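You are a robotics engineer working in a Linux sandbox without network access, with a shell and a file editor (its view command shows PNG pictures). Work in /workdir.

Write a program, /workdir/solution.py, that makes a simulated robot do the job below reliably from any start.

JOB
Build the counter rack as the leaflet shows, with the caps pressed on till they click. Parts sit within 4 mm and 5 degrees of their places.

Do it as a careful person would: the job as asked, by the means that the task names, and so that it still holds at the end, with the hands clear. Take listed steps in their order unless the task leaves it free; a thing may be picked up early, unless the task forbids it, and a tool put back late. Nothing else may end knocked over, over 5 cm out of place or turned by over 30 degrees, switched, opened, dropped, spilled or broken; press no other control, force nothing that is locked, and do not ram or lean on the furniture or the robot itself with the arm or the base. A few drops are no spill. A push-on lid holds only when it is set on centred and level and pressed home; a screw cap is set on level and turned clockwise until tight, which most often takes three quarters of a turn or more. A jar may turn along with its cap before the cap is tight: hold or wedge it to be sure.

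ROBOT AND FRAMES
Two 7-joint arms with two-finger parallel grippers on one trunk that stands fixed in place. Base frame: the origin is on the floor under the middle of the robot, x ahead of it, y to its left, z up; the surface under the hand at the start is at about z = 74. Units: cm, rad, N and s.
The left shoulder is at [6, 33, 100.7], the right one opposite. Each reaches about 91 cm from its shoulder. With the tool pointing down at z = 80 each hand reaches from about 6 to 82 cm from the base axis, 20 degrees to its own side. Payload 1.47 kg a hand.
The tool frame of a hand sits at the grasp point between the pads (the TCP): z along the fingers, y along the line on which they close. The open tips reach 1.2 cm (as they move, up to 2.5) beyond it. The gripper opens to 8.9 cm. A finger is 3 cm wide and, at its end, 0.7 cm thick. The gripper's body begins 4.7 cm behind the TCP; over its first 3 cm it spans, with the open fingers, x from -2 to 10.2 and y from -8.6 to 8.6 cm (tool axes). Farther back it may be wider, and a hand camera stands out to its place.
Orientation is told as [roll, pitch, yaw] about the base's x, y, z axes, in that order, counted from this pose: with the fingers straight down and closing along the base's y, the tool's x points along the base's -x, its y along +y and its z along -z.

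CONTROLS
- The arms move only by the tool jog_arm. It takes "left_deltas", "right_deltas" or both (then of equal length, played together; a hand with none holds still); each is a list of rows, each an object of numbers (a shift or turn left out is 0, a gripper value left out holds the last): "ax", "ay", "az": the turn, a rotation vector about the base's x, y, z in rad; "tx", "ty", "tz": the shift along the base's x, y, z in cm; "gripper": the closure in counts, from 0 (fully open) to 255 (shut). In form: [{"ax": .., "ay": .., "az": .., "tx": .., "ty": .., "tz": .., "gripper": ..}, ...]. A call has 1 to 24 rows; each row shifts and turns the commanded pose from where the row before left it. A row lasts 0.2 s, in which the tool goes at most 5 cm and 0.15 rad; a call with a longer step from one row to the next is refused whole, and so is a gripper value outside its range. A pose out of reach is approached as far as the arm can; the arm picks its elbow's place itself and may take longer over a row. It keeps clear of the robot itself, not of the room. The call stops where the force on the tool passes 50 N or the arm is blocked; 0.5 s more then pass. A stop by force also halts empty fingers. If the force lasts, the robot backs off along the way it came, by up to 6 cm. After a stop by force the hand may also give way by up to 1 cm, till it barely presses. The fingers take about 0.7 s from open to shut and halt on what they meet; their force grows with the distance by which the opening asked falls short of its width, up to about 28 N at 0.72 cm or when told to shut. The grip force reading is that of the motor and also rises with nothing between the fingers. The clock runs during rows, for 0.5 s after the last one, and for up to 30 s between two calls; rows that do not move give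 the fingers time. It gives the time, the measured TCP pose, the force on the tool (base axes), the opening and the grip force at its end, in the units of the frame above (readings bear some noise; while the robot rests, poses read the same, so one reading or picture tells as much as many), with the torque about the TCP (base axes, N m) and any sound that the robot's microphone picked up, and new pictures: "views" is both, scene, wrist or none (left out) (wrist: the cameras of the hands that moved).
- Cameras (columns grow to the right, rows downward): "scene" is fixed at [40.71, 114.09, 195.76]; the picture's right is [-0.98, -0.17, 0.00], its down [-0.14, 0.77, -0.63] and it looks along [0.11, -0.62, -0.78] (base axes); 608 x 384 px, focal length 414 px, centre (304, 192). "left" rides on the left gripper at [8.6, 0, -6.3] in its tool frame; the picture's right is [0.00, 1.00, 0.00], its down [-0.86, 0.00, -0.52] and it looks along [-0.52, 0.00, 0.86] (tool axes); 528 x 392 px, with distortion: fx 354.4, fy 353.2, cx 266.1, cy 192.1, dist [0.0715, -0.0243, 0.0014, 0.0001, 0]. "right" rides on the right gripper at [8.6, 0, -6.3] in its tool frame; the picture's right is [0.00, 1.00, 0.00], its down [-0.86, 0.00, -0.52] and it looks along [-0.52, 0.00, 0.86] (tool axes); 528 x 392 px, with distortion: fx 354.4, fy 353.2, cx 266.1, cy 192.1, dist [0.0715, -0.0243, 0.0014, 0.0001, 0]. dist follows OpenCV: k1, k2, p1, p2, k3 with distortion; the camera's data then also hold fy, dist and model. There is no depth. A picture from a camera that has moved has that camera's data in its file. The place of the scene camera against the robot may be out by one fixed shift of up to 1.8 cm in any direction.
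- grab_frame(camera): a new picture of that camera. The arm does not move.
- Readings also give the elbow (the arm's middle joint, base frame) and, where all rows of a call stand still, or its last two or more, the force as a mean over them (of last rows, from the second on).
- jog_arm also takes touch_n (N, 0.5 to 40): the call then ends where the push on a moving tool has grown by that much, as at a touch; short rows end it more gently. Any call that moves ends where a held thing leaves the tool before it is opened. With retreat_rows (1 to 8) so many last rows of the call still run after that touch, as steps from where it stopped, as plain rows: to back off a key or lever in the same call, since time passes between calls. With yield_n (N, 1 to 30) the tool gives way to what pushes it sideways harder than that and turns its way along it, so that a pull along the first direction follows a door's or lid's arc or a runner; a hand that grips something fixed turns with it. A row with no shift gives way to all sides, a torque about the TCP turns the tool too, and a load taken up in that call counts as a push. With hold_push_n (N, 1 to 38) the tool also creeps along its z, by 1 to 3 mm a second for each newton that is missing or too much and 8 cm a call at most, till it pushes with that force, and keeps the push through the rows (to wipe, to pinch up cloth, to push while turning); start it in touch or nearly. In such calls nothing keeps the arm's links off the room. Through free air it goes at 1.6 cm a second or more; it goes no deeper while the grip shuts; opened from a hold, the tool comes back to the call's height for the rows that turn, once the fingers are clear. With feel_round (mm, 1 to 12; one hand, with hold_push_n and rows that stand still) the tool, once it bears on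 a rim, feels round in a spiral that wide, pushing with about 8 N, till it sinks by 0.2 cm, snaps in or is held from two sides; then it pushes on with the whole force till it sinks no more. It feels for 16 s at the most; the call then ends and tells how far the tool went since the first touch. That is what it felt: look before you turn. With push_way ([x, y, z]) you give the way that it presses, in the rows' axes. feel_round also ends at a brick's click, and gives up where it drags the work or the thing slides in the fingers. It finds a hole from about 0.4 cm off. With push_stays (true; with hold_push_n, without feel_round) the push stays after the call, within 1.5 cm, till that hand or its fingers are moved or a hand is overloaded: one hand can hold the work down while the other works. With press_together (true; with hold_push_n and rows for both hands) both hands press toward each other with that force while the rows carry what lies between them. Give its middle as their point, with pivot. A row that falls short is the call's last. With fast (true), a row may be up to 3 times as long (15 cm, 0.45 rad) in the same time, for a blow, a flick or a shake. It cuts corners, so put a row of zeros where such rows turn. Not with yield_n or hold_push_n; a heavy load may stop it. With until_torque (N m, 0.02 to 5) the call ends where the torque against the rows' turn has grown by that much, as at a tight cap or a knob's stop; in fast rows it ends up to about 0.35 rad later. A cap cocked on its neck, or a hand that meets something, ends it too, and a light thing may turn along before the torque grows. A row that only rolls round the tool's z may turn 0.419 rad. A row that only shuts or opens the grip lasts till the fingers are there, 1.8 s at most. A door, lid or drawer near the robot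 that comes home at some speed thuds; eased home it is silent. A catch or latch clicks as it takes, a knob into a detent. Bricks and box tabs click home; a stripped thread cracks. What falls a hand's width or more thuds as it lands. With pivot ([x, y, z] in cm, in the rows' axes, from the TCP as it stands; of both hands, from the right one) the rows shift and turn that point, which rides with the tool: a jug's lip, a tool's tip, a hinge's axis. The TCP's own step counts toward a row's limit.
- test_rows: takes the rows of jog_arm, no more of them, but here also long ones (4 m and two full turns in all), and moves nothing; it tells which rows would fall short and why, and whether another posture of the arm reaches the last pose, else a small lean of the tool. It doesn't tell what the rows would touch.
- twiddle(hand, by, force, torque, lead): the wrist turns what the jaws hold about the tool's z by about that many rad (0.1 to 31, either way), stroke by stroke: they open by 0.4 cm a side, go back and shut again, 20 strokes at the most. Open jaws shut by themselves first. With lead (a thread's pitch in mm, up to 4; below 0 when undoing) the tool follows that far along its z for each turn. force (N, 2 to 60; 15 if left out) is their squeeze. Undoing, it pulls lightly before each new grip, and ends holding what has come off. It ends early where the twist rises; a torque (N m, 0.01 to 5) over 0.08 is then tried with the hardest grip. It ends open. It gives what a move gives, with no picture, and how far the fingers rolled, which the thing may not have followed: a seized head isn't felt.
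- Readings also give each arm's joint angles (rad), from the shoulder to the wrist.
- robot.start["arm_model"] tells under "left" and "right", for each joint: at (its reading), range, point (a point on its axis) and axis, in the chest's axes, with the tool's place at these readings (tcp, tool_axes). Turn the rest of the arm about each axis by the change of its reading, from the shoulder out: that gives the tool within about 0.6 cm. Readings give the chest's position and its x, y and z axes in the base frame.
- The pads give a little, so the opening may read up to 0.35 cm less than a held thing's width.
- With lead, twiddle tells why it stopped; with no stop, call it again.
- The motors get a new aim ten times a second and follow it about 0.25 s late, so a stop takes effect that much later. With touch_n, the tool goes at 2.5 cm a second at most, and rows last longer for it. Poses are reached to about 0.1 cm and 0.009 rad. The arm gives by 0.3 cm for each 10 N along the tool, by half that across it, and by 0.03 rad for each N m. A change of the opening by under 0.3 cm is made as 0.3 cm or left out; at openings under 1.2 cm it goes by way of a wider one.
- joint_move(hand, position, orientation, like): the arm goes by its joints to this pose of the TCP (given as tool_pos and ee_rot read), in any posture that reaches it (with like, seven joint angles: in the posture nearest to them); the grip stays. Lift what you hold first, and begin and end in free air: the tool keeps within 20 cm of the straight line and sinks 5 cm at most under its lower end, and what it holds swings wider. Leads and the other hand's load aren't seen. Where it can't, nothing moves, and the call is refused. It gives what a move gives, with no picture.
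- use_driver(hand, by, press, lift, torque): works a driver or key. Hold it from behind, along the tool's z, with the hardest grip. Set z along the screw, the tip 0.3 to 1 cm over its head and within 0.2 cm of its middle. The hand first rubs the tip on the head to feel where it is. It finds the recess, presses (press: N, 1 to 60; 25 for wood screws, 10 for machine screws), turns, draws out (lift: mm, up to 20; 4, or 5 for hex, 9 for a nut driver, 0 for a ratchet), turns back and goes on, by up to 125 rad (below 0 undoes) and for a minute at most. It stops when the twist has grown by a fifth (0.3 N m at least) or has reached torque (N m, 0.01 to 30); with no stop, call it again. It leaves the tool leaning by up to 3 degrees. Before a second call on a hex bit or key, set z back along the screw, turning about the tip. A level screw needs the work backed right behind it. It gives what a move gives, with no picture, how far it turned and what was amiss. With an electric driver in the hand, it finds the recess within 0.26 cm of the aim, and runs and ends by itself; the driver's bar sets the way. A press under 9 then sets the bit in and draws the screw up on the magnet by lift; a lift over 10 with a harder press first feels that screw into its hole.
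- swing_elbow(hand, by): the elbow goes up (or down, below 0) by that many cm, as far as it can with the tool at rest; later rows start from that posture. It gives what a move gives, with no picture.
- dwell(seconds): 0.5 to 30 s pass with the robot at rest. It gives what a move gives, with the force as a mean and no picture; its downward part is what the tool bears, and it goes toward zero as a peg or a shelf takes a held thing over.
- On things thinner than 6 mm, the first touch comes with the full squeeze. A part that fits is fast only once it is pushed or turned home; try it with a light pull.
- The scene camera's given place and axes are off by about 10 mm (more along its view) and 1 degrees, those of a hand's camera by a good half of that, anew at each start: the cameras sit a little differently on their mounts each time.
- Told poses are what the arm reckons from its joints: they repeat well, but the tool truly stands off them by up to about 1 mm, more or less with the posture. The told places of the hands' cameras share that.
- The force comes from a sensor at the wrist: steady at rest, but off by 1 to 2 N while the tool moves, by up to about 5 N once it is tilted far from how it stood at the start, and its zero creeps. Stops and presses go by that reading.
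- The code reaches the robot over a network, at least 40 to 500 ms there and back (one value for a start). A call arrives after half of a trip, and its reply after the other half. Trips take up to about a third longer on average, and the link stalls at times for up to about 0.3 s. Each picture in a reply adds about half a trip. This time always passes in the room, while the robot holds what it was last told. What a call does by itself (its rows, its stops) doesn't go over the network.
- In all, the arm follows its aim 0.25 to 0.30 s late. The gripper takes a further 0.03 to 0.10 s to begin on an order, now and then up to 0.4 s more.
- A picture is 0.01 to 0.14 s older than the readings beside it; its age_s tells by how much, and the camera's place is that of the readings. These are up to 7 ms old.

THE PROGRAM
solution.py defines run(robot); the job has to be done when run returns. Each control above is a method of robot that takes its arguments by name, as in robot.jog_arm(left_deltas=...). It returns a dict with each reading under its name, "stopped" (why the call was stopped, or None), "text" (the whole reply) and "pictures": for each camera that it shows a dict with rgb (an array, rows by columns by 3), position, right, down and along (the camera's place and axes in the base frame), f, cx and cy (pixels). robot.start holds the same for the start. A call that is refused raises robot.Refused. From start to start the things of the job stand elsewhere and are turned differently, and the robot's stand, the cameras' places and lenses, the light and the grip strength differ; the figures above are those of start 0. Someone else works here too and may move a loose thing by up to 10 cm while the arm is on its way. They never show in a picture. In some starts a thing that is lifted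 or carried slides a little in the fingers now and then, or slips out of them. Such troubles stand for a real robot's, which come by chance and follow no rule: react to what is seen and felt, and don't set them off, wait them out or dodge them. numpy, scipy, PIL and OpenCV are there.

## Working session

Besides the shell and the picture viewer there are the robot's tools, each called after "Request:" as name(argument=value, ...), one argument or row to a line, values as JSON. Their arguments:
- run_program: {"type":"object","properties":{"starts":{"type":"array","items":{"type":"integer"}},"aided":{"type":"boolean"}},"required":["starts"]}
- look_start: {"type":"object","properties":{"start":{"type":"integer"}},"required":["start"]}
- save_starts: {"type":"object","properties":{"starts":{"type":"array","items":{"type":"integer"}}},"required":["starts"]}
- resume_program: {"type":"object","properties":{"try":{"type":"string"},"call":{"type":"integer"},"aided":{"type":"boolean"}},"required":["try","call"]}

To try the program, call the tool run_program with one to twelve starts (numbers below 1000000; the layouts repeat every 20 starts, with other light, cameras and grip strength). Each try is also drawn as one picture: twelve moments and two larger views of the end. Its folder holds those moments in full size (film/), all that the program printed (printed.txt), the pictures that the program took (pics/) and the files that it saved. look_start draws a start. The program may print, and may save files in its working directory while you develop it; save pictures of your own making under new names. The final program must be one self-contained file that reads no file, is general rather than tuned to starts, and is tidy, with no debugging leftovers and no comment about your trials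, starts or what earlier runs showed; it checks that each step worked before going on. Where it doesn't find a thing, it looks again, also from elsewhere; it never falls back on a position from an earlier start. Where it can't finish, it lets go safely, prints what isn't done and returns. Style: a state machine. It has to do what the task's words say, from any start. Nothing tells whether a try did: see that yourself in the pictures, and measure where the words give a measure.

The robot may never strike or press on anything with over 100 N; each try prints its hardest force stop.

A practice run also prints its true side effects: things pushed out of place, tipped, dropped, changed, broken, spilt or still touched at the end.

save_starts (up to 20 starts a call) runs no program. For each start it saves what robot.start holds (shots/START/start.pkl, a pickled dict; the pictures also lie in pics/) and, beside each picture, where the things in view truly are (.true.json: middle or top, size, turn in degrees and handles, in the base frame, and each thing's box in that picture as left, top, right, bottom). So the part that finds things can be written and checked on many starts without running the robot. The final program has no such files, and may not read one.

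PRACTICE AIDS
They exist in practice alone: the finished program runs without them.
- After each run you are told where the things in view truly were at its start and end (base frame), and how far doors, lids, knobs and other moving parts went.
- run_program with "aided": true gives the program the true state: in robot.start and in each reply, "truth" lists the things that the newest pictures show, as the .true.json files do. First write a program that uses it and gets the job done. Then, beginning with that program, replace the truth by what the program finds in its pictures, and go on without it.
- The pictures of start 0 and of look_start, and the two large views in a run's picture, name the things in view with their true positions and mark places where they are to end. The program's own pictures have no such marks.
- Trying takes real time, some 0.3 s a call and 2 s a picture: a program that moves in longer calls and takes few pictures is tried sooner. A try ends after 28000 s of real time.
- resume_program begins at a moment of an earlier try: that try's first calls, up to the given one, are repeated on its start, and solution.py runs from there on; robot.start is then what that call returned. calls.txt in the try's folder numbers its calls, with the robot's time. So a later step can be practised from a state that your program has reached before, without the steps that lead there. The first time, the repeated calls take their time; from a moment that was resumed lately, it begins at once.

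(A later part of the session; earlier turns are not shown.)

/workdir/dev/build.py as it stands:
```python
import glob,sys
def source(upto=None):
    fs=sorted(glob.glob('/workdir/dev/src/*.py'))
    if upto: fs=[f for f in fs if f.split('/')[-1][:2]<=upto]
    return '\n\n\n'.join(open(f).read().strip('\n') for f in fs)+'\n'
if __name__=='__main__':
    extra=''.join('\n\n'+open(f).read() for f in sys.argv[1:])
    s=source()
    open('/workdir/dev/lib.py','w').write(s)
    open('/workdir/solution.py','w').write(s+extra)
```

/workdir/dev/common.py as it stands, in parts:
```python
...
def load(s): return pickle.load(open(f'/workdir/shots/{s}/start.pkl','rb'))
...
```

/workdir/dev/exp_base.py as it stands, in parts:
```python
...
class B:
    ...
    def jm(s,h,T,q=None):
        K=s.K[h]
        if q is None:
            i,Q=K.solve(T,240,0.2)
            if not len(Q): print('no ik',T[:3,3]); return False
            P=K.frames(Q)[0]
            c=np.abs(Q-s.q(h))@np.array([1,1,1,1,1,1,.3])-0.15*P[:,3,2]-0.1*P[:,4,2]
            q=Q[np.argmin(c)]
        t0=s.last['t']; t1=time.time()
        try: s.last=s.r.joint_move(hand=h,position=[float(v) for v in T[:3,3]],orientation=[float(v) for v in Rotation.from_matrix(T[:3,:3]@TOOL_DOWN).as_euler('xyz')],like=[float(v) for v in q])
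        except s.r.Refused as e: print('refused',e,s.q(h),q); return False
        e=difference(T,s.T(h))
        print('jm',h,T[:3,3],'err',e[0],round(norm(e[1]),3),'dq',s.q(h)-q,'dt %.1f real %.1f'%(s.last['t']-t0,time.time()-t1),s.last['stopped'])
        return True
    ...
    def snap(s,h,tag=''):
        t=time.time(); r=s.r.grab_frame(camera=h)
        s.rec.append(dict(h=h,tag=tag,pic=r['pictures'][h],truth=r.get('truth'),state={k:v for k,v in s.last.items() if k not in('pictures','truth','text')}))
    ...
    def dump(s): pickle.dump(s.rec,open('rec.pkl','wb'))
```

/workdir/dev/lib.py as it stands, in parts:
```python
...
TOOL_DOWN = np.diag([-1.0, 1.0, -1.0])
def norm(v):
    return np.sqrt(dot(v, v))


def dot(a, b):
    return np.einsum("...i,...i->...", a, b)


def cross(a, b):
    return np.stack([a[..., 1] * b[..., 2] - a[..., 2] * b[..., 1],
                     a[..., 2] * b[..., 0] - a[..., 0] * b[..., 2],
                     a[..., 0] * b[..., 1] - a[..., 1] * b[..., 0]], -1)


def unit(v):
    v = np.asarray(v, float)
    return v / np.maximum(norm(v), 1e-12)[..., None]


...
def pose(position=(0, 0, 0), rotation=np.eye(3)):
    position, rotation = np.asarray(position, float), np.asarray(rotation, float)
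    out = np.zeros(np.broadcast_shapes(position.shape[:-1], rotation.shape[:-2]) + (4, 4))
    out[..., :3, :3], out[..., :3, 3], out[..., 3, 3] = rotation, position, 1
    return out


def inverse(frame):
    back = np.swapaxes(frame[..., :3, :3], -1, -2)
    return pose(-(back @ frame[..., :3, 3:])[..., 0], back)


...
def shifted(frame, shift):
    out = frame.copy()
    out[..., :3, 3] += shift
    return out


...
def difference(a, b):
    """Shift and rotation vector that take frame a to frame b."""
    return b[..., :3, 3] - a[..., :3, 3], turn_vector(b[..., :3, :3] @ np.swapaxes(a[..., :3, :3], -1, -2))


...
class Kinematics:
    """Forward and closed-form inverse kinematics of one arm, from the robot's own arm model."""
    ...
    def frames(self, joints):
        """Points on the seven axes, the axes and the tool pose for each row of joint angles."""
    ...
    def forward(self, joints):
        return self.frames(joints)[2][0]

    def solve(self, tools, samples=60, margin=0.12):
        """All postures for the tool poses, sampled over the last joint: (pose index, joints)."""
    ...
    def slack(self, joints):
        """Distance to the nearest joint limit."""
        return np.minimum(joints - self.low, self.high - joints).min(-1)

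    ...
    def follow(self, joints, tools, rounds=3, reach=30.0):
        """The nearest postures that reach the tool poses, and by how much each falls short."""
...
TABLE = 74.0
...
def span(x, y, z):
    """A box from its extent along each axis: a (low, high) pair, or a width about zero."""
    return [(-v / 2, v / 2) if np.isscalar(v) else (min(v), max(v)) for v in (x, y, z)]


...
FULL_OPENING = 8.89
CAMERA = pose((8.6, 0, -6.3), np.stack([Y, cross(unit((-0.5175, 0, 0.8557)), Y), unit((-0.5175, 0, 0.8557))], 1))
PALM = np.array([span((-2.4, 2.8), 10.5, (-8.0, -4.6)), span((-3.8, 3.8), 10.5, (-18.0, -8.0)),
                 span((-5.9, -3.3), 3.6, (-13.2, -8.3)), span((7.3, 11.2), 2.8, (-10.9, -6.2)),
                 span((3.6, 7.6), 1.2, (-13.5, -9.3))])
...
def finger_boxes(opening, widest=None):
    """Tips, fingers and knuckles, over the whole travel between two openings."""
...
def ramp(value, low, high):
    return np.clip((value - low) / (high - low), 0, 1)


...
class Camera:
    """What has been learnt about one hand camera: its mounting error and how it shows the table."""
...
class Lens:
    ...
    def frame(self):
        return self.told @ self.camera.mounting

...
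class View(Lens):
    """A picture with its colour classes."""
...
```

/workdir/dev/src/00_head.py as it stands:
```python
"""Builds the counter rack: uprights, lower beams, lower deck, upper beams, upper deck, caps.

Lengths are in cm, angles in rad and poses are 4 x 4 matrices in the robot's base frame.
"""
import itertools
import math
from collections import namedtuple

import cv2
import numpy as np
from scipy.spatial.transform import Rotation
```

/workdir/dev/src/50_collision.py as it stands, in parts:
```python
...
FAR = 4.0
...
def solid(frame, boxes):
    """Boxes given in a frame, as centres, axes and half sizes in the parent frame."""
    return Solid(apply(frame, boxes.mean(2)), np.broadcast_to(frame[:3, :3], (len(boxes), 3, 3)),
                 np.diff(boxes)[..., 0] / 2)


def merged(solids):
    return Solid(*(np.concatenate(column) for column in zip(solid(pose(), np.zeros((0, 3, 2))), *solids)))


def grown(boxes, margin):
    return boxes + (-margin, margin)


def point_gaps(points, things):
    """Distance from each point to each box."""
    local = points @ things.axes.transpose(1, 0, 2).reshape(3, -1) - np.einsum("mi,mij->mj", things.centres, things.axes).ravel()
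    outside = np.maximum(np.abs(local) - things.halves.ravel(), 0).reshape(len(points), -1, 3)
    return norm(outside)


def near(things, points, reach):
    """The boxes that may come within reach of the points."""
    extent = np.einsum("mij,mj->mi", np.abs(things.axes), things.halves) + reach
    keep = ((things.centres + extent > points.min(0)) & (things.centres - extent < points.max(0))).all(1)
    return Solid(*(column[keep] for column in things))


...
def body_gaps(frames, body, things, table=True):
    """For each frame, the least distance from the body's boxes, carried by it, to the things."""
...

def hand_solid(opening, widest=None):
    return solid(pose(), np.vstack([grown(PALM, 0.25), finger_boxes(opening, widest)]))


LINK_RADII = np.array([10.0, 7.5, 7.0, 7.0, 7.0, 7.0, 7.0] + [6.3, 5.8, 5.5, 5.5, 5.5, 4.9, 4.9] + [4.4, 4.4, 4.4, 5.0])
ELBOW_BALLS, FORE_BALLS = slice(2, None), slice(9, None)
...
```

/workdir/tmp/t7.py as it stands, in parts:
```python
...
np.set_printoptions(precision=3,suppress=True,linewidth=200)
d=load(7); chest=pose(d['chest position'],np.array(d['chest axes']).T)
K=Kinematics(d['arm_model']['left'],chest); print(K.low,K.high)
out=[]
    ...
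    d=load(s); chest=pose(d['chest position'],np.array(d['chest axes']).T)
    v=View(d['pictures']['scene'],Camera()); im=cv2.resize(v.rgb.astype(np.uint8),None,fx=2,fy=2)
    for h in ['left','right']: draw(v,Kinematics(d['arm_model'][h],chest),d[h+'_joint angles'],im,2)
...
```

View /workdir/tmp/a.png

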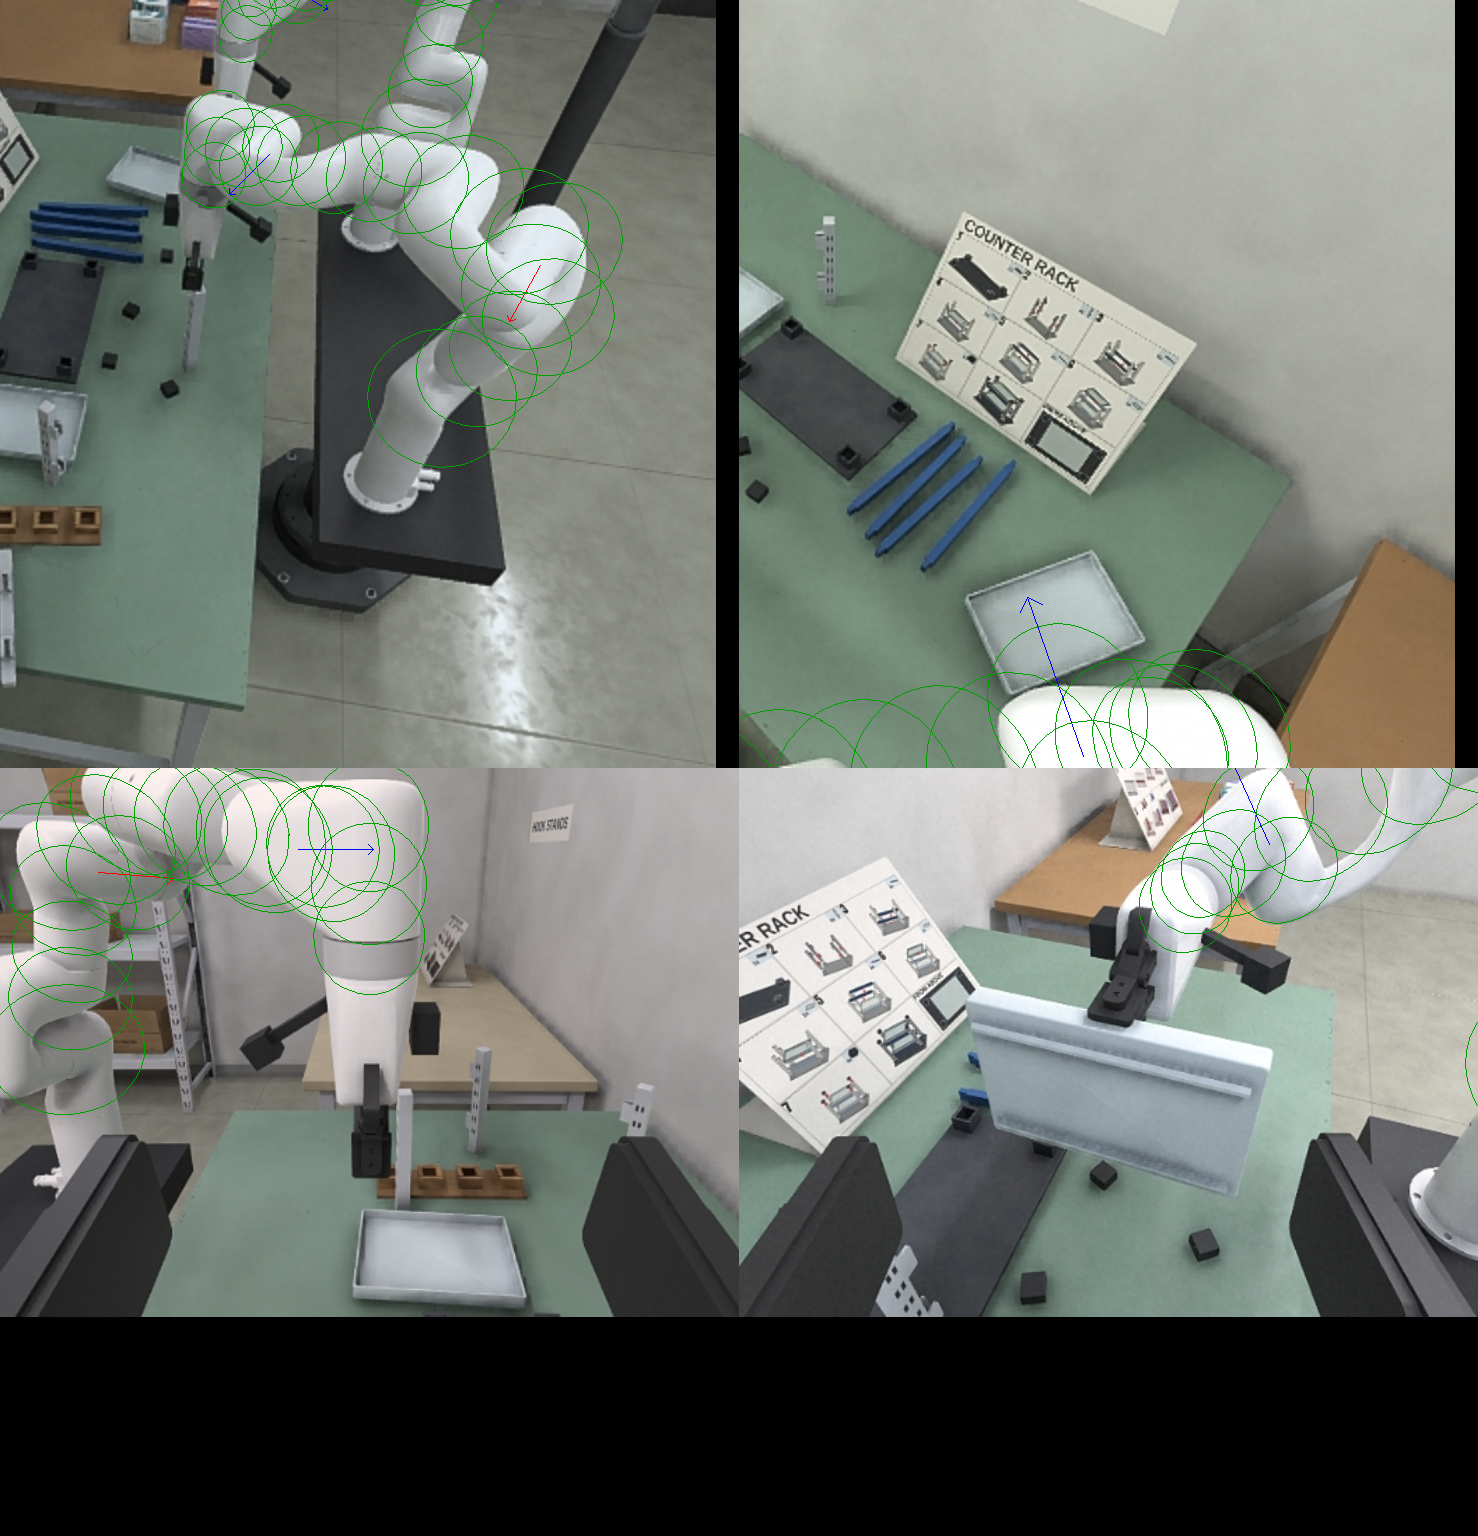

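```bash
cd /workdir; python3 - <<'E'
import re
s=open('dev/src/50_collision.py').read()
i=s.index('LINK_RADII =')
s=s[:i]+'''LINK_RADII = np.array([10.0, 7.5, 7.0, 7.0, 7.0, 7.0, 7.0, 6.3, 5.5, 5.0, 4.6, 4.8, 5.0, 5.2, 4.4, 4.4, 4.6, 5.2])
MOVING_BALLS, FORE_BALLS, BODY_BALLS = slice(2, None), slice(9, None), slice(0, 12)


def link_balls(points, axes, tools):
    """Centres of balls that enclose the arm from the shoulder to the gripper's flange."""
    shoulder, elbow, wrist, hinge = points[:, 0], points[:, 3], points[:, 4], axes[:, 5]
    upper = axes[:, 2] * dot(axes[:, 2], elbow - shoulder)[:, None]
    fore = axes[:, 4] * dot(axes[:, 4], wrist - elbow)[:, None]
    tcp, approach = tools[:, :3, 3], tools[:, :3, 2]
    return np.stack([shoulder, shoulder + 0.3 * upper, shoulder + 0.55 * upper, shoulder + 0.8 * upper,
                     elbow + 4 * axes[:, 3], elbow - 4 * axes[:, 3], (elbow + wrist) / 2 - 0.41 * fore,
                     wrist - 0.72 * fore, wrist - 0.56 * fore, wrist - 0.41 * fore - 2 * hinge,
                     wrist - 0.28 * fore - 5 * hinge, wrist - 0.14 * fore - 7 * hinge, wrist - 7 * hinge, wrist,
                     tcp - 18 * approach, tcp - 22 * approach, tcp - 26.5 * approach,
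                     (wrist + tcp - 23.5 * approach) / 2], 1)


class Space:
    """The room as one arm meets it: the table, the things, the trunk and the other arm."""

    ARM_MARGIN = 0.7

    def __init__(self, kinematics, things, balls, radii):
        self.kinematics, self.things, self.balls, self.radii = kinematics, things, balls, radii

    def hand_gaps(self, tools, body, table=True):
        flat = tools.reshape(-1, 4, 4)
        gaps = [body_gaps(flat[k:k + 200], body, self.things, table) for k in range(0, len(flat), 200)]
        return np.concatenate([np.zeros(0), *gaps]).reshape(tools.shape[:-2])

    def arm_gaps(self, joints, body):
        """Least distance of the arm from everything, and of the hand and its load from the robot."""
        gaps = [self.batch_gaps(joints[k:k + 200], body) for k in range(0, len(joints), 200)]
        return np.concatenate([np.zeros(0), *gaps])

    def batch_gaps(self, joints, body):
        points, axes, tools = self.kinematics.frames(joints)
        centres = link_balls(points, axes, tools)
        moving, radii = centres[:, MOVING_BALLS], LINK_RADII[MOVING_BALLS] + self.ARM_MARGIN
        gaps = np.minimum(FAR, (moving[..., 2] - radii).min(1) - TABLE)
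        things = near(self.things, moving.reshape(-1, 3), radii.max() + FAR)
        if len(things.centres):
            apart = point_gaps(moving.reshape(-1, 3), things).min(1).reshape(len(tools), -1)
            gaps = np.minimum(gaps, (apart - radii).min(1))
        apart = cdist(moving.reshape(-1, 3), self.balls) - self.radii
        gaps = np.minimum(gaps, (apart.min(1).reshape(len(tools), -1) - radii).min(1))
        folded = norm(centres[:, FORE_BALLS, None] - centres[:, None, :2]) - LINK_RADII[:2]
        gaps = np.minimum(gaps, (folded.min(2) - LINK_RADII[FORE_BALLS]).min(1))
        others = np.concatenate([np.broadcast_to(self.balls, (len(tools),) + self.balls.shape), centres[:, BODY_BALLS]], 1)
        local = (others - tools[:, None, :3, 3]) @ tools[:, :3, :3]
        reach = np.r_[self.radii, LINK_RADII[BODY_BALLS]]
        posture, ball = np.nonzero(norm(local) - reach < (norm(body.centres) + norm(body.halves)).max() + FAR)
        np.minimum.at(gaps, posture, point_gaps(local[posture, ball], body).min(1) - reach[ball])
        return gaps

    def gaps(self, joints, body):
        return np.minimum(self.arm_gaps(joints, body), self.hand_gaps(self.kinematics.frames(joints)[2], body))
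'''
s=s.replace('''    outside = np.maximum(np.abs(local) - things.halves.ravel(), 0).reshape(len(points), -1, 3)
    return norm(outside)''','''    return norm(np.maximum(np.abs(local) - things.halves.ravel(), 0).reshape(len(points), len(things.halves), 3))''')
open('dev/src/50_collision.py','w').write(s)
h=open('dev/src/00_head.py').read()
h=h.replace('from scipy.spatial.transform','from scipy.sparse.csgraph import dijkstra\nfrom scipy.spatial.distance import cdist\nfrom scipy.spatial.transform')
open('dev/src/00_head.py','w').write(h)
E
cat > dev/src/55_motion.py <<'E'
# --------------------------------------------------------------------------------------
# Postures and paths
# --------------------------------------------------------------------------------------

LEVERS = np.array([70.0, 70.0, 50.0, 50.0, 32.0, 32.0, 14.0])
JOINT_COSTS = np.array([0.35, 0.35, 0.3, 0.2, 0.25, 0.2, 0.12])
Reach = namedtuple("Reach", "costs joints")


def discomfort(kinematics, joints):
    """Cost of a posture: a low elbow, a stretched arm or a joint near its limit."""
    points = kinematics.frames(joints)[0]
    stretch = norm(points[:, 4] - points[:, 0]) - kinematics.upper - kinematics.fore
    return (0.04 * (kinematics.upper + points[:, 0, 2] - points[:, 3, 2]) + 1.2 * ramp(stretch, -3.0, 0.0)
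            + 1.5 * (1 - ramp(kinematics.slack(joints), 0.1, 0.5)) + 0.3 * ramp(np.abs(joints[:, [0, 2]]), 1.5, 3.0).sum(1))


def best_of_each(index, costs, count):
    """Positions of the cheapest few entries for each value of the index."""
    order = np.lexsort((costs, index))
    order = order[np.isfinite(costs[order])]
    rank = np.arange(len(order)) - np.searchsorted(index[order], index[order])
    return order[rank < count]


def reach_along(space, paths, body, present, wanted=None, anchor=-1):
    """For each path of tool poses, its cost and the posture to begin it in.

    The postures are sought at one pose of the path, the anchor, and followed to both of its ends.
    """
    kinematics, anchor = space.kinematics, anchor % paths.shape[1]
    wanted = np.arange(len(paths)) if wanted is None else np.nonzero(wanted)[0]
    result = Reach(np.full(len(paths), np.inf), np.zeros((len(paths), 7)))
    index, joints = kinematics.solve(paths[wanted, anchor], 48)
    if not len(index):
        return result
    index, costs = wanted[index], discomfort(kinematics, joints) + np.abs(joints - present) @ JOINT_COSTS
    keep = best_of_each(index, costs + 1.5 * np.random.default_rng(0).random(len(costs)), 10)
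    index, joints, costs = index[keep], joints[keep], costs[keep]
    gaps = space.arm_gaps(joints, body)
    keep = best_of_each(index, np.where(gaps > 0.3, costs - 0.3 * gaps, np.inf), 3)
    index, joints, costs, gaps = index[keep], joints[keep], costs[keep], gaps[keep]
    if not len(index):
        return result
    for steps in (range(anchor + 1, paths.shape[1]), range(anchor - 1, -1, -1)):
        now = joints
        for step in steps:
            before, (now, short) = now, kinematics.follow(now, paths[index, step], 4)
            failed = (short > 0.05) | (kinematics.slack(now) < 0.1) | (np.abs(now - before).max(1) > 0.9)
            gaps = np.where(failed, -FAR, np.minimum(gaps, space.arm_gaps(now, body)))
    costs = np.where(gaps > 0.3, costs + 0.3 * (FAR - gaps), np.inf)
    keep = best_of_each(index, costs, 1)
    result.costs[index[keep]], result.joints[index[keep]] = costs[keep], now[keep]
    return result


def postures_between(a, b, spacing=2.5):
    return np.linspace(a, b, int(norm((b - a) * LEVERS) / spacing) + 2)


def find_path(space, body, start, goal, clearance, nearest_x):
    """Postures that lead from start to goal by straight moves of the joints, or None.

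    The path keeps its clearance, except near an end that has less, and the hand ahead of nearest_x.
    """
    kinematics, ends, random = space.kinematics, np.array([start, goal]), np.random.default_rng(1)

    def room(joints):
        return np.minimum(space.gaps(joints, body), kinematics.frames(joints)[2][:, 0, 3] - nearest_x)

    at_ends = room(ends)

    def clear(joints):
        allowed = at_ends - 0.3 + 0.08 * cdist(joints * LEVERS, ends * LEVERS)
        return room(joints) >= np.minimum(clearance, allowed.min(1))

    def edge_clear(a, b):
        joints = postures_between(a, b)
        return clear(joints[::5]).all() and clear(joints).all()

    if edge_clear(start, goal):
        return [goal]
    nodes, known = ends, {(0, 1): False}
    for spread in (0.05, 0.25, 0.5, 0.9):
        line = start + np.clip(random.uniform(-0.3, 1.3, (60, 1)), 0, 1) * (goal - start)
        lifts = random.uniform(0, 1, (60, 1)) * random.uniform((-12, -8, 4), (4, 8, 24), (60, 3))
        fresh = kinematics.follow(line, shifted(kinematics.frames(line)[2], lifts))[0] + random.normal(0, spread, (60, 7))
        fresh = np.clip(fresh, kinematics.low + 0.15, kinematics.high - 0.15)
        nodes = np.vstack([nodes, fresh[clear(fresh)]])
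        weights = cdist(nodes * LEVERS, nodes * LEVERS) + 25.0
        for (a, b), free in known.items():
            weights[a, b] = weights[b, a] = weights[a, b] if free else np.inf
        for _ in range(70):
            lengths, previous = dijkstra(weights, indices=1, return_predecessors=True)
            if not np.isfinite(lengths[0]):
                break
            route = [0]
            while route[-1] != 1:
                route.append(previous[route[-1]])
            for a, b in itertools.pairwise(route):
                edge = (min(a, b), max(a, b))
                if edge not in known:
                    known[edge] = edge_clear(nodes[a], nodes[b])
                if not known[edge]:
                    weights[a, b] = weights[b, a] = np.inf
                    break
            else:
                return list(nodes[route[1:]])
    return None


def short_moves(kinematics, start, goal):
    """The straight move of the joints, cut into pieces that each keep the tool near its own line."""
    places = kinematics.frames(np.linspace(start, goal, 15))[2][:, :3, 3]
    astray = norm(places - np.linspace(places[0], places[-1], 15)).max()
    sink = min(places[0, 2], places[-1, 2]) - places[:, 2].min()
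    if astray < 12 and sink < 3 and np.abs(goal - start).max() < 2.6:
        return [goal]
    middle = (start + goal) / 2
    return short_moves(kinematics, start, middle) + short_moves(kinematics, middle, goal)
E
cat > dev/src/60_robot.py <<'E'
# --------------------------------------------------------------------------------------
# The robot and what it believes about the room
# --------------------------------------------------------------------------------------

ROW_KEYS = ("tx", "ty", "tz", "ax", "ay", "az")
NEAREST_EMPTY, NEAREST_LOADED = 18.0, 33.0
BEHIND = np.array([span((-40, -9), 24, (60, 220)), span((-60, -24), 200, (60, 220))])
UNSEEN = np.array([span((24, 110), 220, (TABLE, 97.0)), span((82, 110), 220, (TABLE, 102.0))])


class Setback(Exception):
    """A step did not work; the state machine decides what to try next."""


class Arm:
    """One arm: its readings, its load and the calls that move it."""

    def __init__(self, cell, name, kinematics):
        self.cell, self.name, self.kinematics = cell, name, kinematics
        self.side = np.sign(kinematics.shoulder[1])
        self.camera = Camera()
        self.load = self.grip = None

    def read(self, reply):
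        rotation = Rotation.from_euler("xyz", reply[f"{self.name}_ee_rot"]).as_matrix() @ TOOL_DOWN
        self.tool = pose(reply[f"{self.name}_tool_pos"], rotation)
        self.joints = np.array(reply[f"{self.name}_joint angles"])
        self.force = np.array(reply[f"{self.name}_contact_force"])
        self.opening = float(np.clip(reply[f"{self.name}_opening"], 0, FULL_OPENING))
        if self.load:
            self.load.frame = self.tool @ self.grip

    def hold(self, part):
        self.load, self.grip = part, inverse(self.tool) @ part.frame

    @property
    def other(self):
        return next(arm for arm in self.cell.arms if arm is not self)

    @property
    def body(self):
        """The hand with its load, in the tool frame."""
        return merged([hand_solid(self.opening)] + ([solid(self.grip, self.load.shape.hull)] if self.load else []))

    @property
    def balls(self):
        return link_balls(*self.kinematics.frames(self.joints))[0]

    def jog(self, target, step=3.5, **options):
        """Moves the tool along a straight line; tells why the move was stopped, if it was."""
        shift, spin = difference(self.tool, target)
        count = max(1, math.ceil(max(norm(shift) / step, norm(spin) / min(0.14, 0.05 * step))))
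        row = dict(zip(ROW_KEYS, map(float, np.r_[shift, spin] / count)))
        for first in range(0, count, 24):
            reply = self.cell.call("jog_arm", **{f"{self.name}_deltas": [row] * min(24, count - first)}, **options)
            if reply["stopped"]:
                return reply["stopped"]
        return None

    def set_opening(self, opening):
        counts = int(round(255 * (1 - opening / FULL_OPENING)))
        self.cell.call("jog_arm", **{f"{self.name}_deltas": [{"gripper": min(255, max(0, counts))}]})

    def travel(self, goal):
        """Goes to a posture through free air."""
        space, body = self.cell.space(self), self.body
        nearest = NEAREST_LOADED if self.load else NEAREST_EMPTY
        for clearance in (2.8, 1.2):
            path = find_path(space, body, self.joints, goal, clearance, nearest)
            if path:
                break
        else:
            raise Setback(f"no free path for the {self.name} arm")
        for posture in path:
            for piece in short_moves(self.kinematics, self.joints, posture):
                self.move_joints(piece)

    def move_joints(self, posture):
        tool = self.kinematics.forward(posture)
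        angles = Rotation.from_matrix(tool[:3, :3] @ TOOL_DOWN).as_euler("xyz")
        reply = self.cell.call("joint_move", hand=self.name, position=tool[:3, 3].tolist(),
                               orientation=angles.tolist(), like=posture.tolist())
        if reply["stopped"] or np.abs(self.joints - posture).max() > 0.35:
            raise Setback(f"the {self.name} arm did not get to its posture")

    def look(self):
        picture = self.cell.call("grab_frame", camera=self.name)["pictures"][self.name]
        return View(picture, self.camera, self.cell.robot_blockers(self))


class Cell:
    """The two arms and the things that they know of."""

    def __init__(self, robot):
        self.robot = robot
        chest = pose(robot.start["chest position"], np.array(robot.start["chest axes"]).T)
        self.arms = [Arm(self, name, Kinematics(robot.start["arm_model"][name], chest)) for name in ("left", "right")]
        self.columns = np.array([arm.kinematics.shoulder - k * 6 * Z for arm in self.arms for k in range(2, 5)])
        self.parts = []
        self.surveyed = False
        for arm in self.arms:
            arm.read(robot.start)

    def call(self, control, **arguments):
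        try:
            reply = getattr(self.robot, control)(**arguments)
        except self.robot.Refused as refusal:
            raise Setback(f"{control} was refused: {refusal}") from None
        for arm in self.arms:
            if f"{arm.name}_tool_pos" in reply:
                arm.read(reply)
        return reply

    def space(self, arm, without=(), extra=(), alone=False):
        """What the arm has to keep clear of; alone, the other arm is taken to make way."""
        parts = [part for part in [*self.parts, *extra] if part is not arm.load and part not in without]
        solids = [solid(part.frame, part.shape.hull) for part in parts] + [solid(pose(), BEHIND)]
        if not self.surveyed:
            solids.append(solid(pose(), UNSEEN))
        count = 2 if alone else len(LINK_RADII)
        if not alone:
            solids.append(solid(arm.other.tool, hand_boxes(arm.other.opening)))
        return Space(arm.kinematics, merged(solids), np.vstack([self.columns, arm.other.balls[:count]]),
                     np.r_[np.full(len(self.columns), 6.5), LINK_RADII[:count]])

    def robot_blockers(self, arm):
        """The parts of the robot that may hide something from the arm's camera."""
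        cubes = arm.other.balls[:, :, None] + 0.85 * LINK_RADII[:, None, None] * (-1, 1)
        return [(arm.tool, grown(finger_boxes(arm.opening)[:8], 0.1)),
                (arm.other.tool, hand_boxes(arm.other.opening)), (pose(), cubes)]


def viewing_tools(eyes, targets, rolls=8):
    """Tool poses that put the camera at each eye, looking at its target, for several rolls."""
    along = unit(np.atleast_2d(targets - eyes))[:, None]
    level = unit(cross(along, unit(Z + 0.01 * X)))
    angles = 2 * math.pi * np.arange(rolls)[:, None] / rolls
    right = np.cos(angles) * level + np.sin(angles) * cross(along, level)
    axes = np.stack([right, cross(along, right), np.broadcast_to(along, right.shape)], -1)
    return (pose(np.atleast_2d(eyes)[:, None], axes) @ inverse(CAMERA)).reshape(-1, 4, 4)


def go_to_best(arm, tools, costs=0.0, clearance=2.0):
    """Takes the arm to the cheapest of the tool poses that it can get to; tells whether it did."""
    space, body = arm.cell.space(arm), arm.body
    wanted = np.isfinite(costs + np.zeros(len(tools)))
    wanted[wanted] = space.hand_gaps(tools[wanted], body) > clearance
    reach = reach_along(space, tools[:, None], body, arm.joints, wanted)
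    total = reach.costs + costs
    for best in np.argsort(total)[:3]:
        if np.isfinite(total[best]):
            try:
                arm.travel(reach.joints[best])
                return True
            except Setback:
                continue
    return False
E
python3 - <<'E'
s=open('/workdir/dev/src/50_collision.py').read()
s=s.replace('''def hand_solid(opening, widest=None):
    return solid(pose(), np.vstack([grown(PALM, 0.25), finger_boxes(opening, widest)]))
''','''def hand_boxes(opening, widest=None):
    return np.vstack([grown(PALM, 0.25), finger_boxes(opening, widest)])


def hand_solid(opening, widest=None):
    return solid(pose(), hand_boxes(opening, widest))
''')
open('/workdir/dev/src/50_collision.py','w').write(s)
E
python3 dev/build.py; python3 tmp/t7.py
cat > tmp/t8.py <<'E'
import sys,time; sys.path.insert(0,'/workdir/dev')
from common import *; from lib import *
np.set_printoptions(precision=2,suppress=True,linewidth=200)
class R:
    class Refused(Exception): pass
    def __init__(s,n): s.start=load(n); s.st=dict(s.start)
    def joint_move(s,hand,position,orientation,like):
        print('  jm',hand,np.array(position),np.array(like),np.abs(np.array(like)-s.st[hand+'_joint angles']).max().round(2))
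        s.st.update({hand+'_tool_pos':position,hand+'_ee_rot':orientation,hand+'_joint angles':like,'stopped':None}); return s.st
c=Cell(R(0))
SURVEY=[((34,8,128),(62,8)),((58,16,128),(62,-2)),((64,24,130),(64,40)),((50,62,128),(64,38)),((30,42,130),(62,44))]
for arm in c.arms:
    for eye,t in SURVEY:
        t0=time.time()
        print(go_to_best(arm,viewing_tools(np.array(eye)*(1,arm.side,1),np.array([t[0],t[1]*arm.side,78]),12)),time.time()-t0)
E
python3 tmp/t8.py
```

```text
[-3.054 -2.025 -3.054 -0.052 -3.054 -1.658 -3.054] [3.054 2.059 3.054 3.159 3.054 3.107 3.054]
  jm left [ 41.91  10.05 121.15] [ 0.68 -0.22 -0.2   1.61  0.18  1.59 -2.19] 0.5
True 0.019783973693847656
  jm left [ 55.93  15.41 117.56] [ 0.34 -0.25 -0.17  2.01  0.75  0.88 -0.94] 1.25
True 0.011818170547485352
  jm left [ 62.07  30.35 121.66] [ 0.26  0.21 -0.38  1.15  0.29  1.56 -1.19] 0.86
True 0.010166406631469727
  jm left [ 48.44  57.57 118.43] [-0.11 -0.3  -0.63  1.96  0.71  1.13 -0.81] 0.81
True 0.011115074157714844
  jm left [ 34.9   46.41 121.63] [-0.07 -0.7  -0.55  2.04  0.39  1.53 -2.19] 1.37
True 0.014066934585571289
  jm right [ 41.9  -10.05 121.15] [ 1.27 -0.29 -0.65  1.62  0.02  1.58 -2.06] 0.51
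True 0.013527154922485352
  jm right [ 55.93 -15.4  117.56] [ 1.13 -0.41 -0.82  2.05  0.37  0.73 -0.69] 1.37
True 0.009610414505004883
  jm right [ 60.52 -28.97 121.23] [ 1.2  -0.13 -1.02  1.57 -0.19  1.19 -0.44] 0.56
True 0.009853601455688477
  jm right [ 52.27 -54.16 121.14] [ 1.01 -0.1  -1.35  1.43 -0.12  1.48  1.31] 1.75
True 0.010111331939697266
  jm right [ 46.61 -48.36 120.77] [ 0.96 -0.37 -1.08  1.5  -0.17  1.69 -0.62] 1.94
  jm right [ 38.04 -44.55 123.49] [ 0.9  -0.63 -0.82  1.57 -0.22  1.9  -2.56] 1.94
True 0.017656564712524414
```

View /workdir/tmp/a.png

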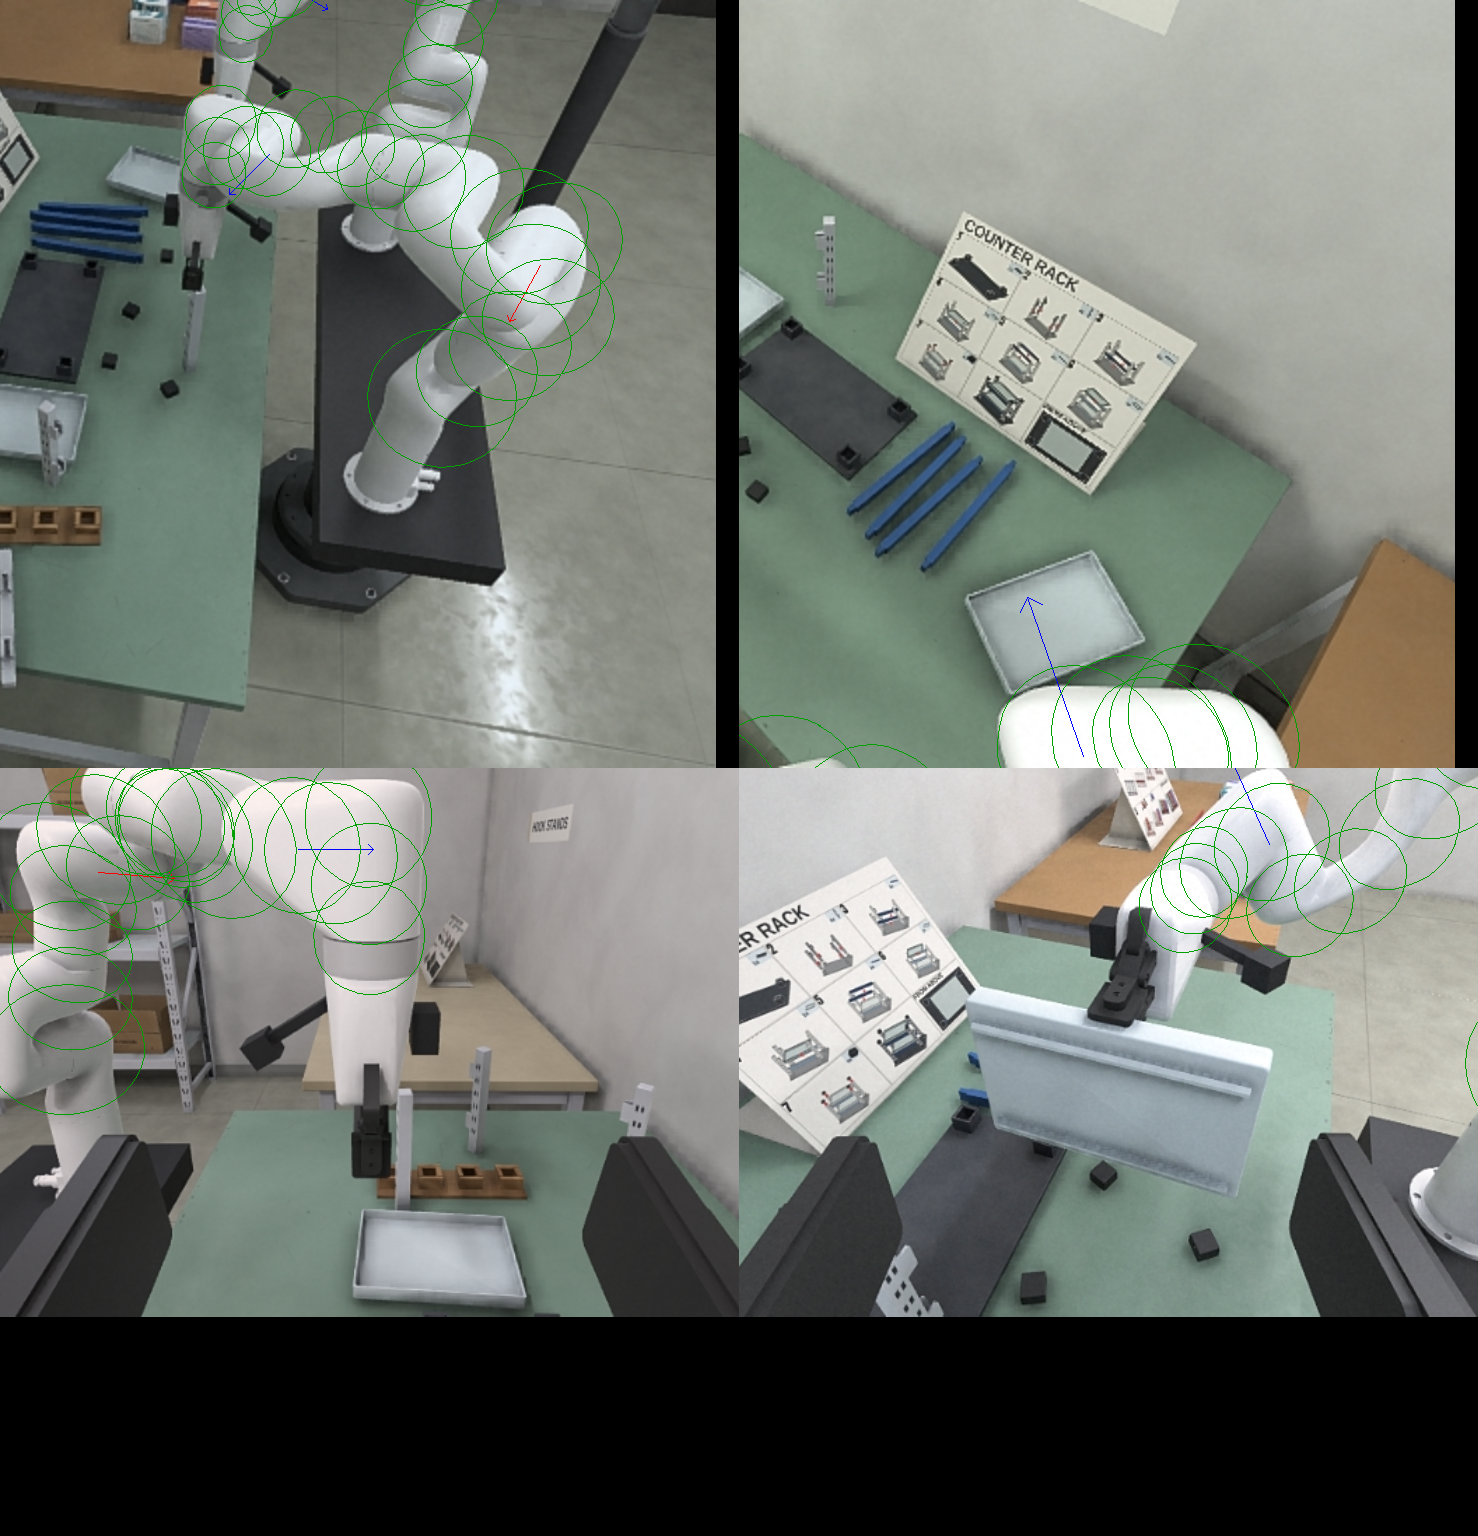

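```bash
cd /workdir; cat > tmp/e.py <<'E'
import pickle,time
SURVEY=[((32,10,128),(60,6)),((62,12,126),(66,-4)),((42,26,134),(46,22)),((68,26,128),(68,40)),((54,66,126),(64,36)),((30,44,130),(60,46))]
def run(robot):
    t0=time.time(); c=Cell(robot); rec=[]
    for arm in c.arms:
        for eye,t in SURVEY:
            if go_to_best(arm,viewing_tools(np.array(eye)*(1,arm.side,1),np.array([t[0],t[1]*arm.side,78]),12)):
                r=c.call('grab_frame',camera=arm.name)
                rec.append(dict(h=arm.name,pic=r['pictures'][arm.name],blockers=c.robot_blockers(arm),truth=r.get('truth')))
            else: print('missed',arm.name,eye)
    pickle.dump(rec,open('rec.pkl','wb'))
    print('real',t0,time.time()-t0)
E
python3 dev/build.py tmp/e.py
```

```text
(no output)
```

Request:
run_program(
  starts=[1,2,14,0],
  aided=true,
)

```text
start 1: the program ran to its end; ended at 32 s after 25 calls; force stops 0; side effects: none; picture: runs/006_start1/film.png
truly, at the start (base frame, cm): rack upright middle [74.8, 52.6, 84.7], turned -8.0 degrees; rack beam middle [38.2, -2.7, 75.1], turned -7.0 degrees; rack upright middle [83.5, 16.2, 84.7], turned 126.0 degrees; rack beam middle [70.1, -23.6, 75.1], turned 11.0 degrees; rack upright middle [73.5, 29.2, 77.8], turned -178.0 degrees; rack beam middle [64.3, -29.0, 75.1], turned 0.0 degrees; rack upright middle [65.0, 53.3, 84.7], turned -45.0 degrees; rack beam middle [61.1, -34.4, 75.1], turned -8.0 degrees; rack deck middle [67.8, 28.3, 75.4], turned 2.0 degrees; rack deck middle [62.8, -50.7, 75.4], turned -154.0 degrees; upright cap middle [48.2, 4.4, 74.9], turned 114.0 degrees; upright cap middle [82.7, 9.8, 74.9], turned -126.0 degrees; upright cap middle [42.9, -27.2, 74.9], turned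 75.0 degrees; upright cap middle [51.5, 14.4, 74.9], turned 54.0 degrees
truly, at the end (base frame, cm): rack upright middle [74.8, 52.6, 84.7], turned -8.0 degrees; rack beam middle [38.2, -2.7, 75.1], turned -7.0 degrees; rack upright middle [83.5, 16.2, 84.7], turned 126.0 degrees; rack beam middle [70.1, -23.6, 75.1], turned 11.0 degrees; rack upright middle [73.5, 29.2, 77.8], turned -178.0 degrees; rack beam middle [64.3, -29.0, 75.1], turned 0.0 degrees; rack upright middle [65.0, 53.3, 84.7], turned -45.0 degrees; rack beam middle [61.1, -34.4, 75.1], turned -8.0 degrees; rack deck middle [67.8, 28.3, 75.4], turned 2.0 degrees; rack deck middle [62.8, -50.7, 75.4], turned -154.0 degrees; upright cap middle [48.2, 4.4, 74.9], turned 114.0 degrees; upright cap middle [82.7, 9.8, 74.9], turned -126.0 degrees; upright cap middle [42.9, -27.2, 74.9], turned 75.0 degrees; upright cap middle [51.5, 14.4, 74.9], turned 54.0 degrees
real 1798072948.709847 52.13343620300293

start 2: the program ran to its end; ended at 43 s after 25 calls; force stops 0; side effects: none; picture: runs/006_start2/film.png
truly, at the start (base frame, cm): rack upright middle [82.3, 33.4, 84.7], turned -22.0 degrees; rack beam middle [66.3, -19.9, 75.1], turned 6.0 degrees; rack upright middle [47.9, 32.3, 84.7], turned -95.0 degrees; rack beam middle [36.1, -11.9, 75.1], turned -85.0 degrees; rack upright middle [79.5, 40.5, 84.7], turned 111.0 degrees; rack beam middle [65.1, -25.4, 75.1], turned -1.0 degrees; rack upright middle [58.0, 35.4, 77.8], turned 164.0 degrees; rack beam middle [55.5, -30.6, 75.1], turned -3.0 degrees; rack deck middle [64.9, 31.3, 75.4], turned -6.0 degrees; rack deck middle [45.7, -48.3, 75.4], turned 44.0 degrees; upright cap middle [42.3, 46.9, 74.9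], turned 127.0 degrees; upright cap middle [51.9, 4.3, 74.9], turned -161.0 degrees; upright cap middle [49.2, 14.0, 74.9], turned 159.0 degrees; upright cap middle [85.4, 9.3, 74.9], turned -180.0 degrees; rack plinth middle [66.0, 5.0, 75.9], turned -90.0 degrees
truly, at the end (base frame, cm): rack upright middle [82.3, 33.4, 84.7], turned -22.0 degrees; rack beam middle [66.3, -19.9, 75.1], turned 6.0 degrees; rack upright middle [47.9, 32.3, 84.7], turned -95.0 degrees; rack beam middle [36.1, -11.9, 75.1], turned -85.0 degrees; rack upright middle [79.5, 40.5, 84.7], turned 111.0 degrees; rack beam middle [65.1, -25.4, 75.1], turned -1.0 degrees; rack upright middle [58.0, 35.4, 77.8], turned 164.0 degrees; rack beam middle [55.5, -30.6, 75.1], turned -3.0 degrees; rack deck middle [64.9, 31.3, 75.4], turned -6.0 degrees; rack deck middle [45.7, -48.3, 75.4], turned 44.0 degrees; upright cap middle [42.3, 46.9, 74.9], turned 127.0 degrees; upright cap middle [51.9, 4.3, 74.9], turned -161.0 degrees; upright cap middle [85.4, 9.3, 74.9], turned -180.0 degrees
real 1798072948.6480505 61.30472421646118

start 14: the program ran to its end; ended at 29 s after 25 calls; force stops 0; side effects: none; picture: runs/006_start14/film.png
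truly, at the start (base frame, cm): rack upright middle [41.5, 47.2, 84.7], turned -163.0 degrees; rack beam middle [72.3, -19.3, 75.1], turned 3.0 degrees; rack upright middle [79.6, 32.2, 84.7], turned -22.0 degrees; rack beam middle [63.1, -24.4, 75.1], turned 3.0 degrees; rack upright middle [88.2, 27.9, 84.7], turned -9.0 degrees; rack beam middle [68.1, -28.5, 75.1], turned 0.0 degrees; rack upright middle [63.3, 35.0, 77.1], turned 89.0 degrees; rack beam middle [71.3, -34.4, 75.1], turned -173.0 degrees; rack deck middle [62.7, 27.8, 75.4], turned -1.0 degrees; rack deck middle [70.8, -48.6, 75.4], turned -20.0 degrees; upright cap middle [49.9, 0.0, 74.9], turned -130.0 degrees; upright cap middle [42.7, 7.5, 74.9], turned 85.0 degrees; upright cap middle [36.8, 7.6, 74.9], turned 78.0 degrees; upright cap middle [42.4, -6.0, 74.9], turned 122.0 degrees; rack plinth middle [66.0, 0.0, 75.9], turned -90.0 degrees
truly, at the end (base frame, cm): rack upright middle [41.5, 47.2, 84.7], turned -163.0 degrees; rack beam middle [72.3, -19.3, 75.1], turned 3.0 degrees; rack upright middle [79.6, 32.2, 84.7], turned -22.0 degrees; rack beam middle [63.1, -24.4, 75.1], turned 3.0 degrees; rack upright middle [88.2, 27.9, 84.7], turned -9.0 degrees; rack beam middle [68.1, -28.5, 75.1], turned 0.0 degrees; rack upright middle [63.3, 35.0, 77.1], turned 89.0 degrees; rack beam middle [71.3, -34.4, 75.1], turned -173.0 degrees; rack deck middle [62.7, 27.8, 75.4], turned -1.0 degrees; rack deck middle [70.8, -48.6, 75.4], turned -20.0 degrees; upright cap middle [49.9, 0.0, 74.9], turned -130.0 degrees; upright cap middle [42.7, 7.5, 74.9], turned 85.0 degrees; upright cap middle [36.8, 7.6, 74.9], turned 78.0 degrees; upright cap middle [42.4, -6.0, 74.9], turned 122.0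 degrees
real 1798072947.931257 48.05407214164734

start 0: the program ran to its end; ended at 41 s after 25 calls; force stops 0; side effects: none; picture: runs/006_start0/film.png
truly, at the start (base frame, cm): rack upright middle [61.4, 42.8, 84.7], turned 154.0 degrees; rack beam middle [66.7, -15.3, 75.1], turned -3.0 degrees; rack upright middle [41.8, 12.4, 84.7], turned -64.0 degrees; rack beam middle [67.8, -20.8, 75.1], turned 1.0 degrees; rack upright middle [63.7, 67.8, 75.7], turned 78.0 degrees; rack beam middle [69.0, -24.5, 75.1], turned 0.0 degrees; rack upright middle [90.3, 8.5, 84.7], turned -64.0 degrees; rack beam middle [67.7, -28.7, 75.1], turned -174.0 degrees; rack deck middle [69.8, 32.2, 75.4], turned 1.0 degrees; rack deck middle [54.2, -42.1, 75.4], turned -16.0 degrees; upright cap middle [54.7, 0.6, 74.9], turned 67.0 degrees; upright cap middle [44.5, 19.4, 74.9], turned -55.0 degrees; upright cap middle [49.5, -16.8, 74.9], turned 4.0 degrees; upright cap middle [56.7, 14.5, 74.9], turned -92.0 degrees; rack plinth middle [71.0, 5.0, 75.9], turned -90.0 degrees
truly, at the end (base frame, cm): rack upright middle [61.4, 42.8, 84.7], turned 154.0 degrees; rack beam middle [66.7, -15.3, 75.1], turned -3.0 degrees; rack upright middle [41.8, 12.4, 84.7], turned -64.0 degrees; rack beam middle [67.8, -20.8, 75.1], turned 1.0 degrees; rack upright middle [63.7, 67.8, 75.7], turned 78.0 degrees; rack beam middle [69.0, -24.5, 75.1], turned 0.0 degrees; rack upright middle [90.3, 8.5, 84.7], turned -64.0 degrees; rack beam middle [67.7, -28.7, 75.1], turned -174.0 degrees; rack deck middle [69.8, 32.2, 75.4], turned 1.0 degrees; rack deck middle [54.2, -42.1, 75.4], turned -16.0 degrees; upright cap middle [54.7, 0.6, 74.9], turned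 67.0 degrees; upright cap middle [44.5, 19.4, 74.9], turned -55.0 degrees; upright cap middle [49.5, -16.8, 74.9], turned 4.0 degrees; upright cap middle [56.7, 14.5, 74.9], turned -92.0 degrees
real 1798072947.2801225 60.586108684539795
```

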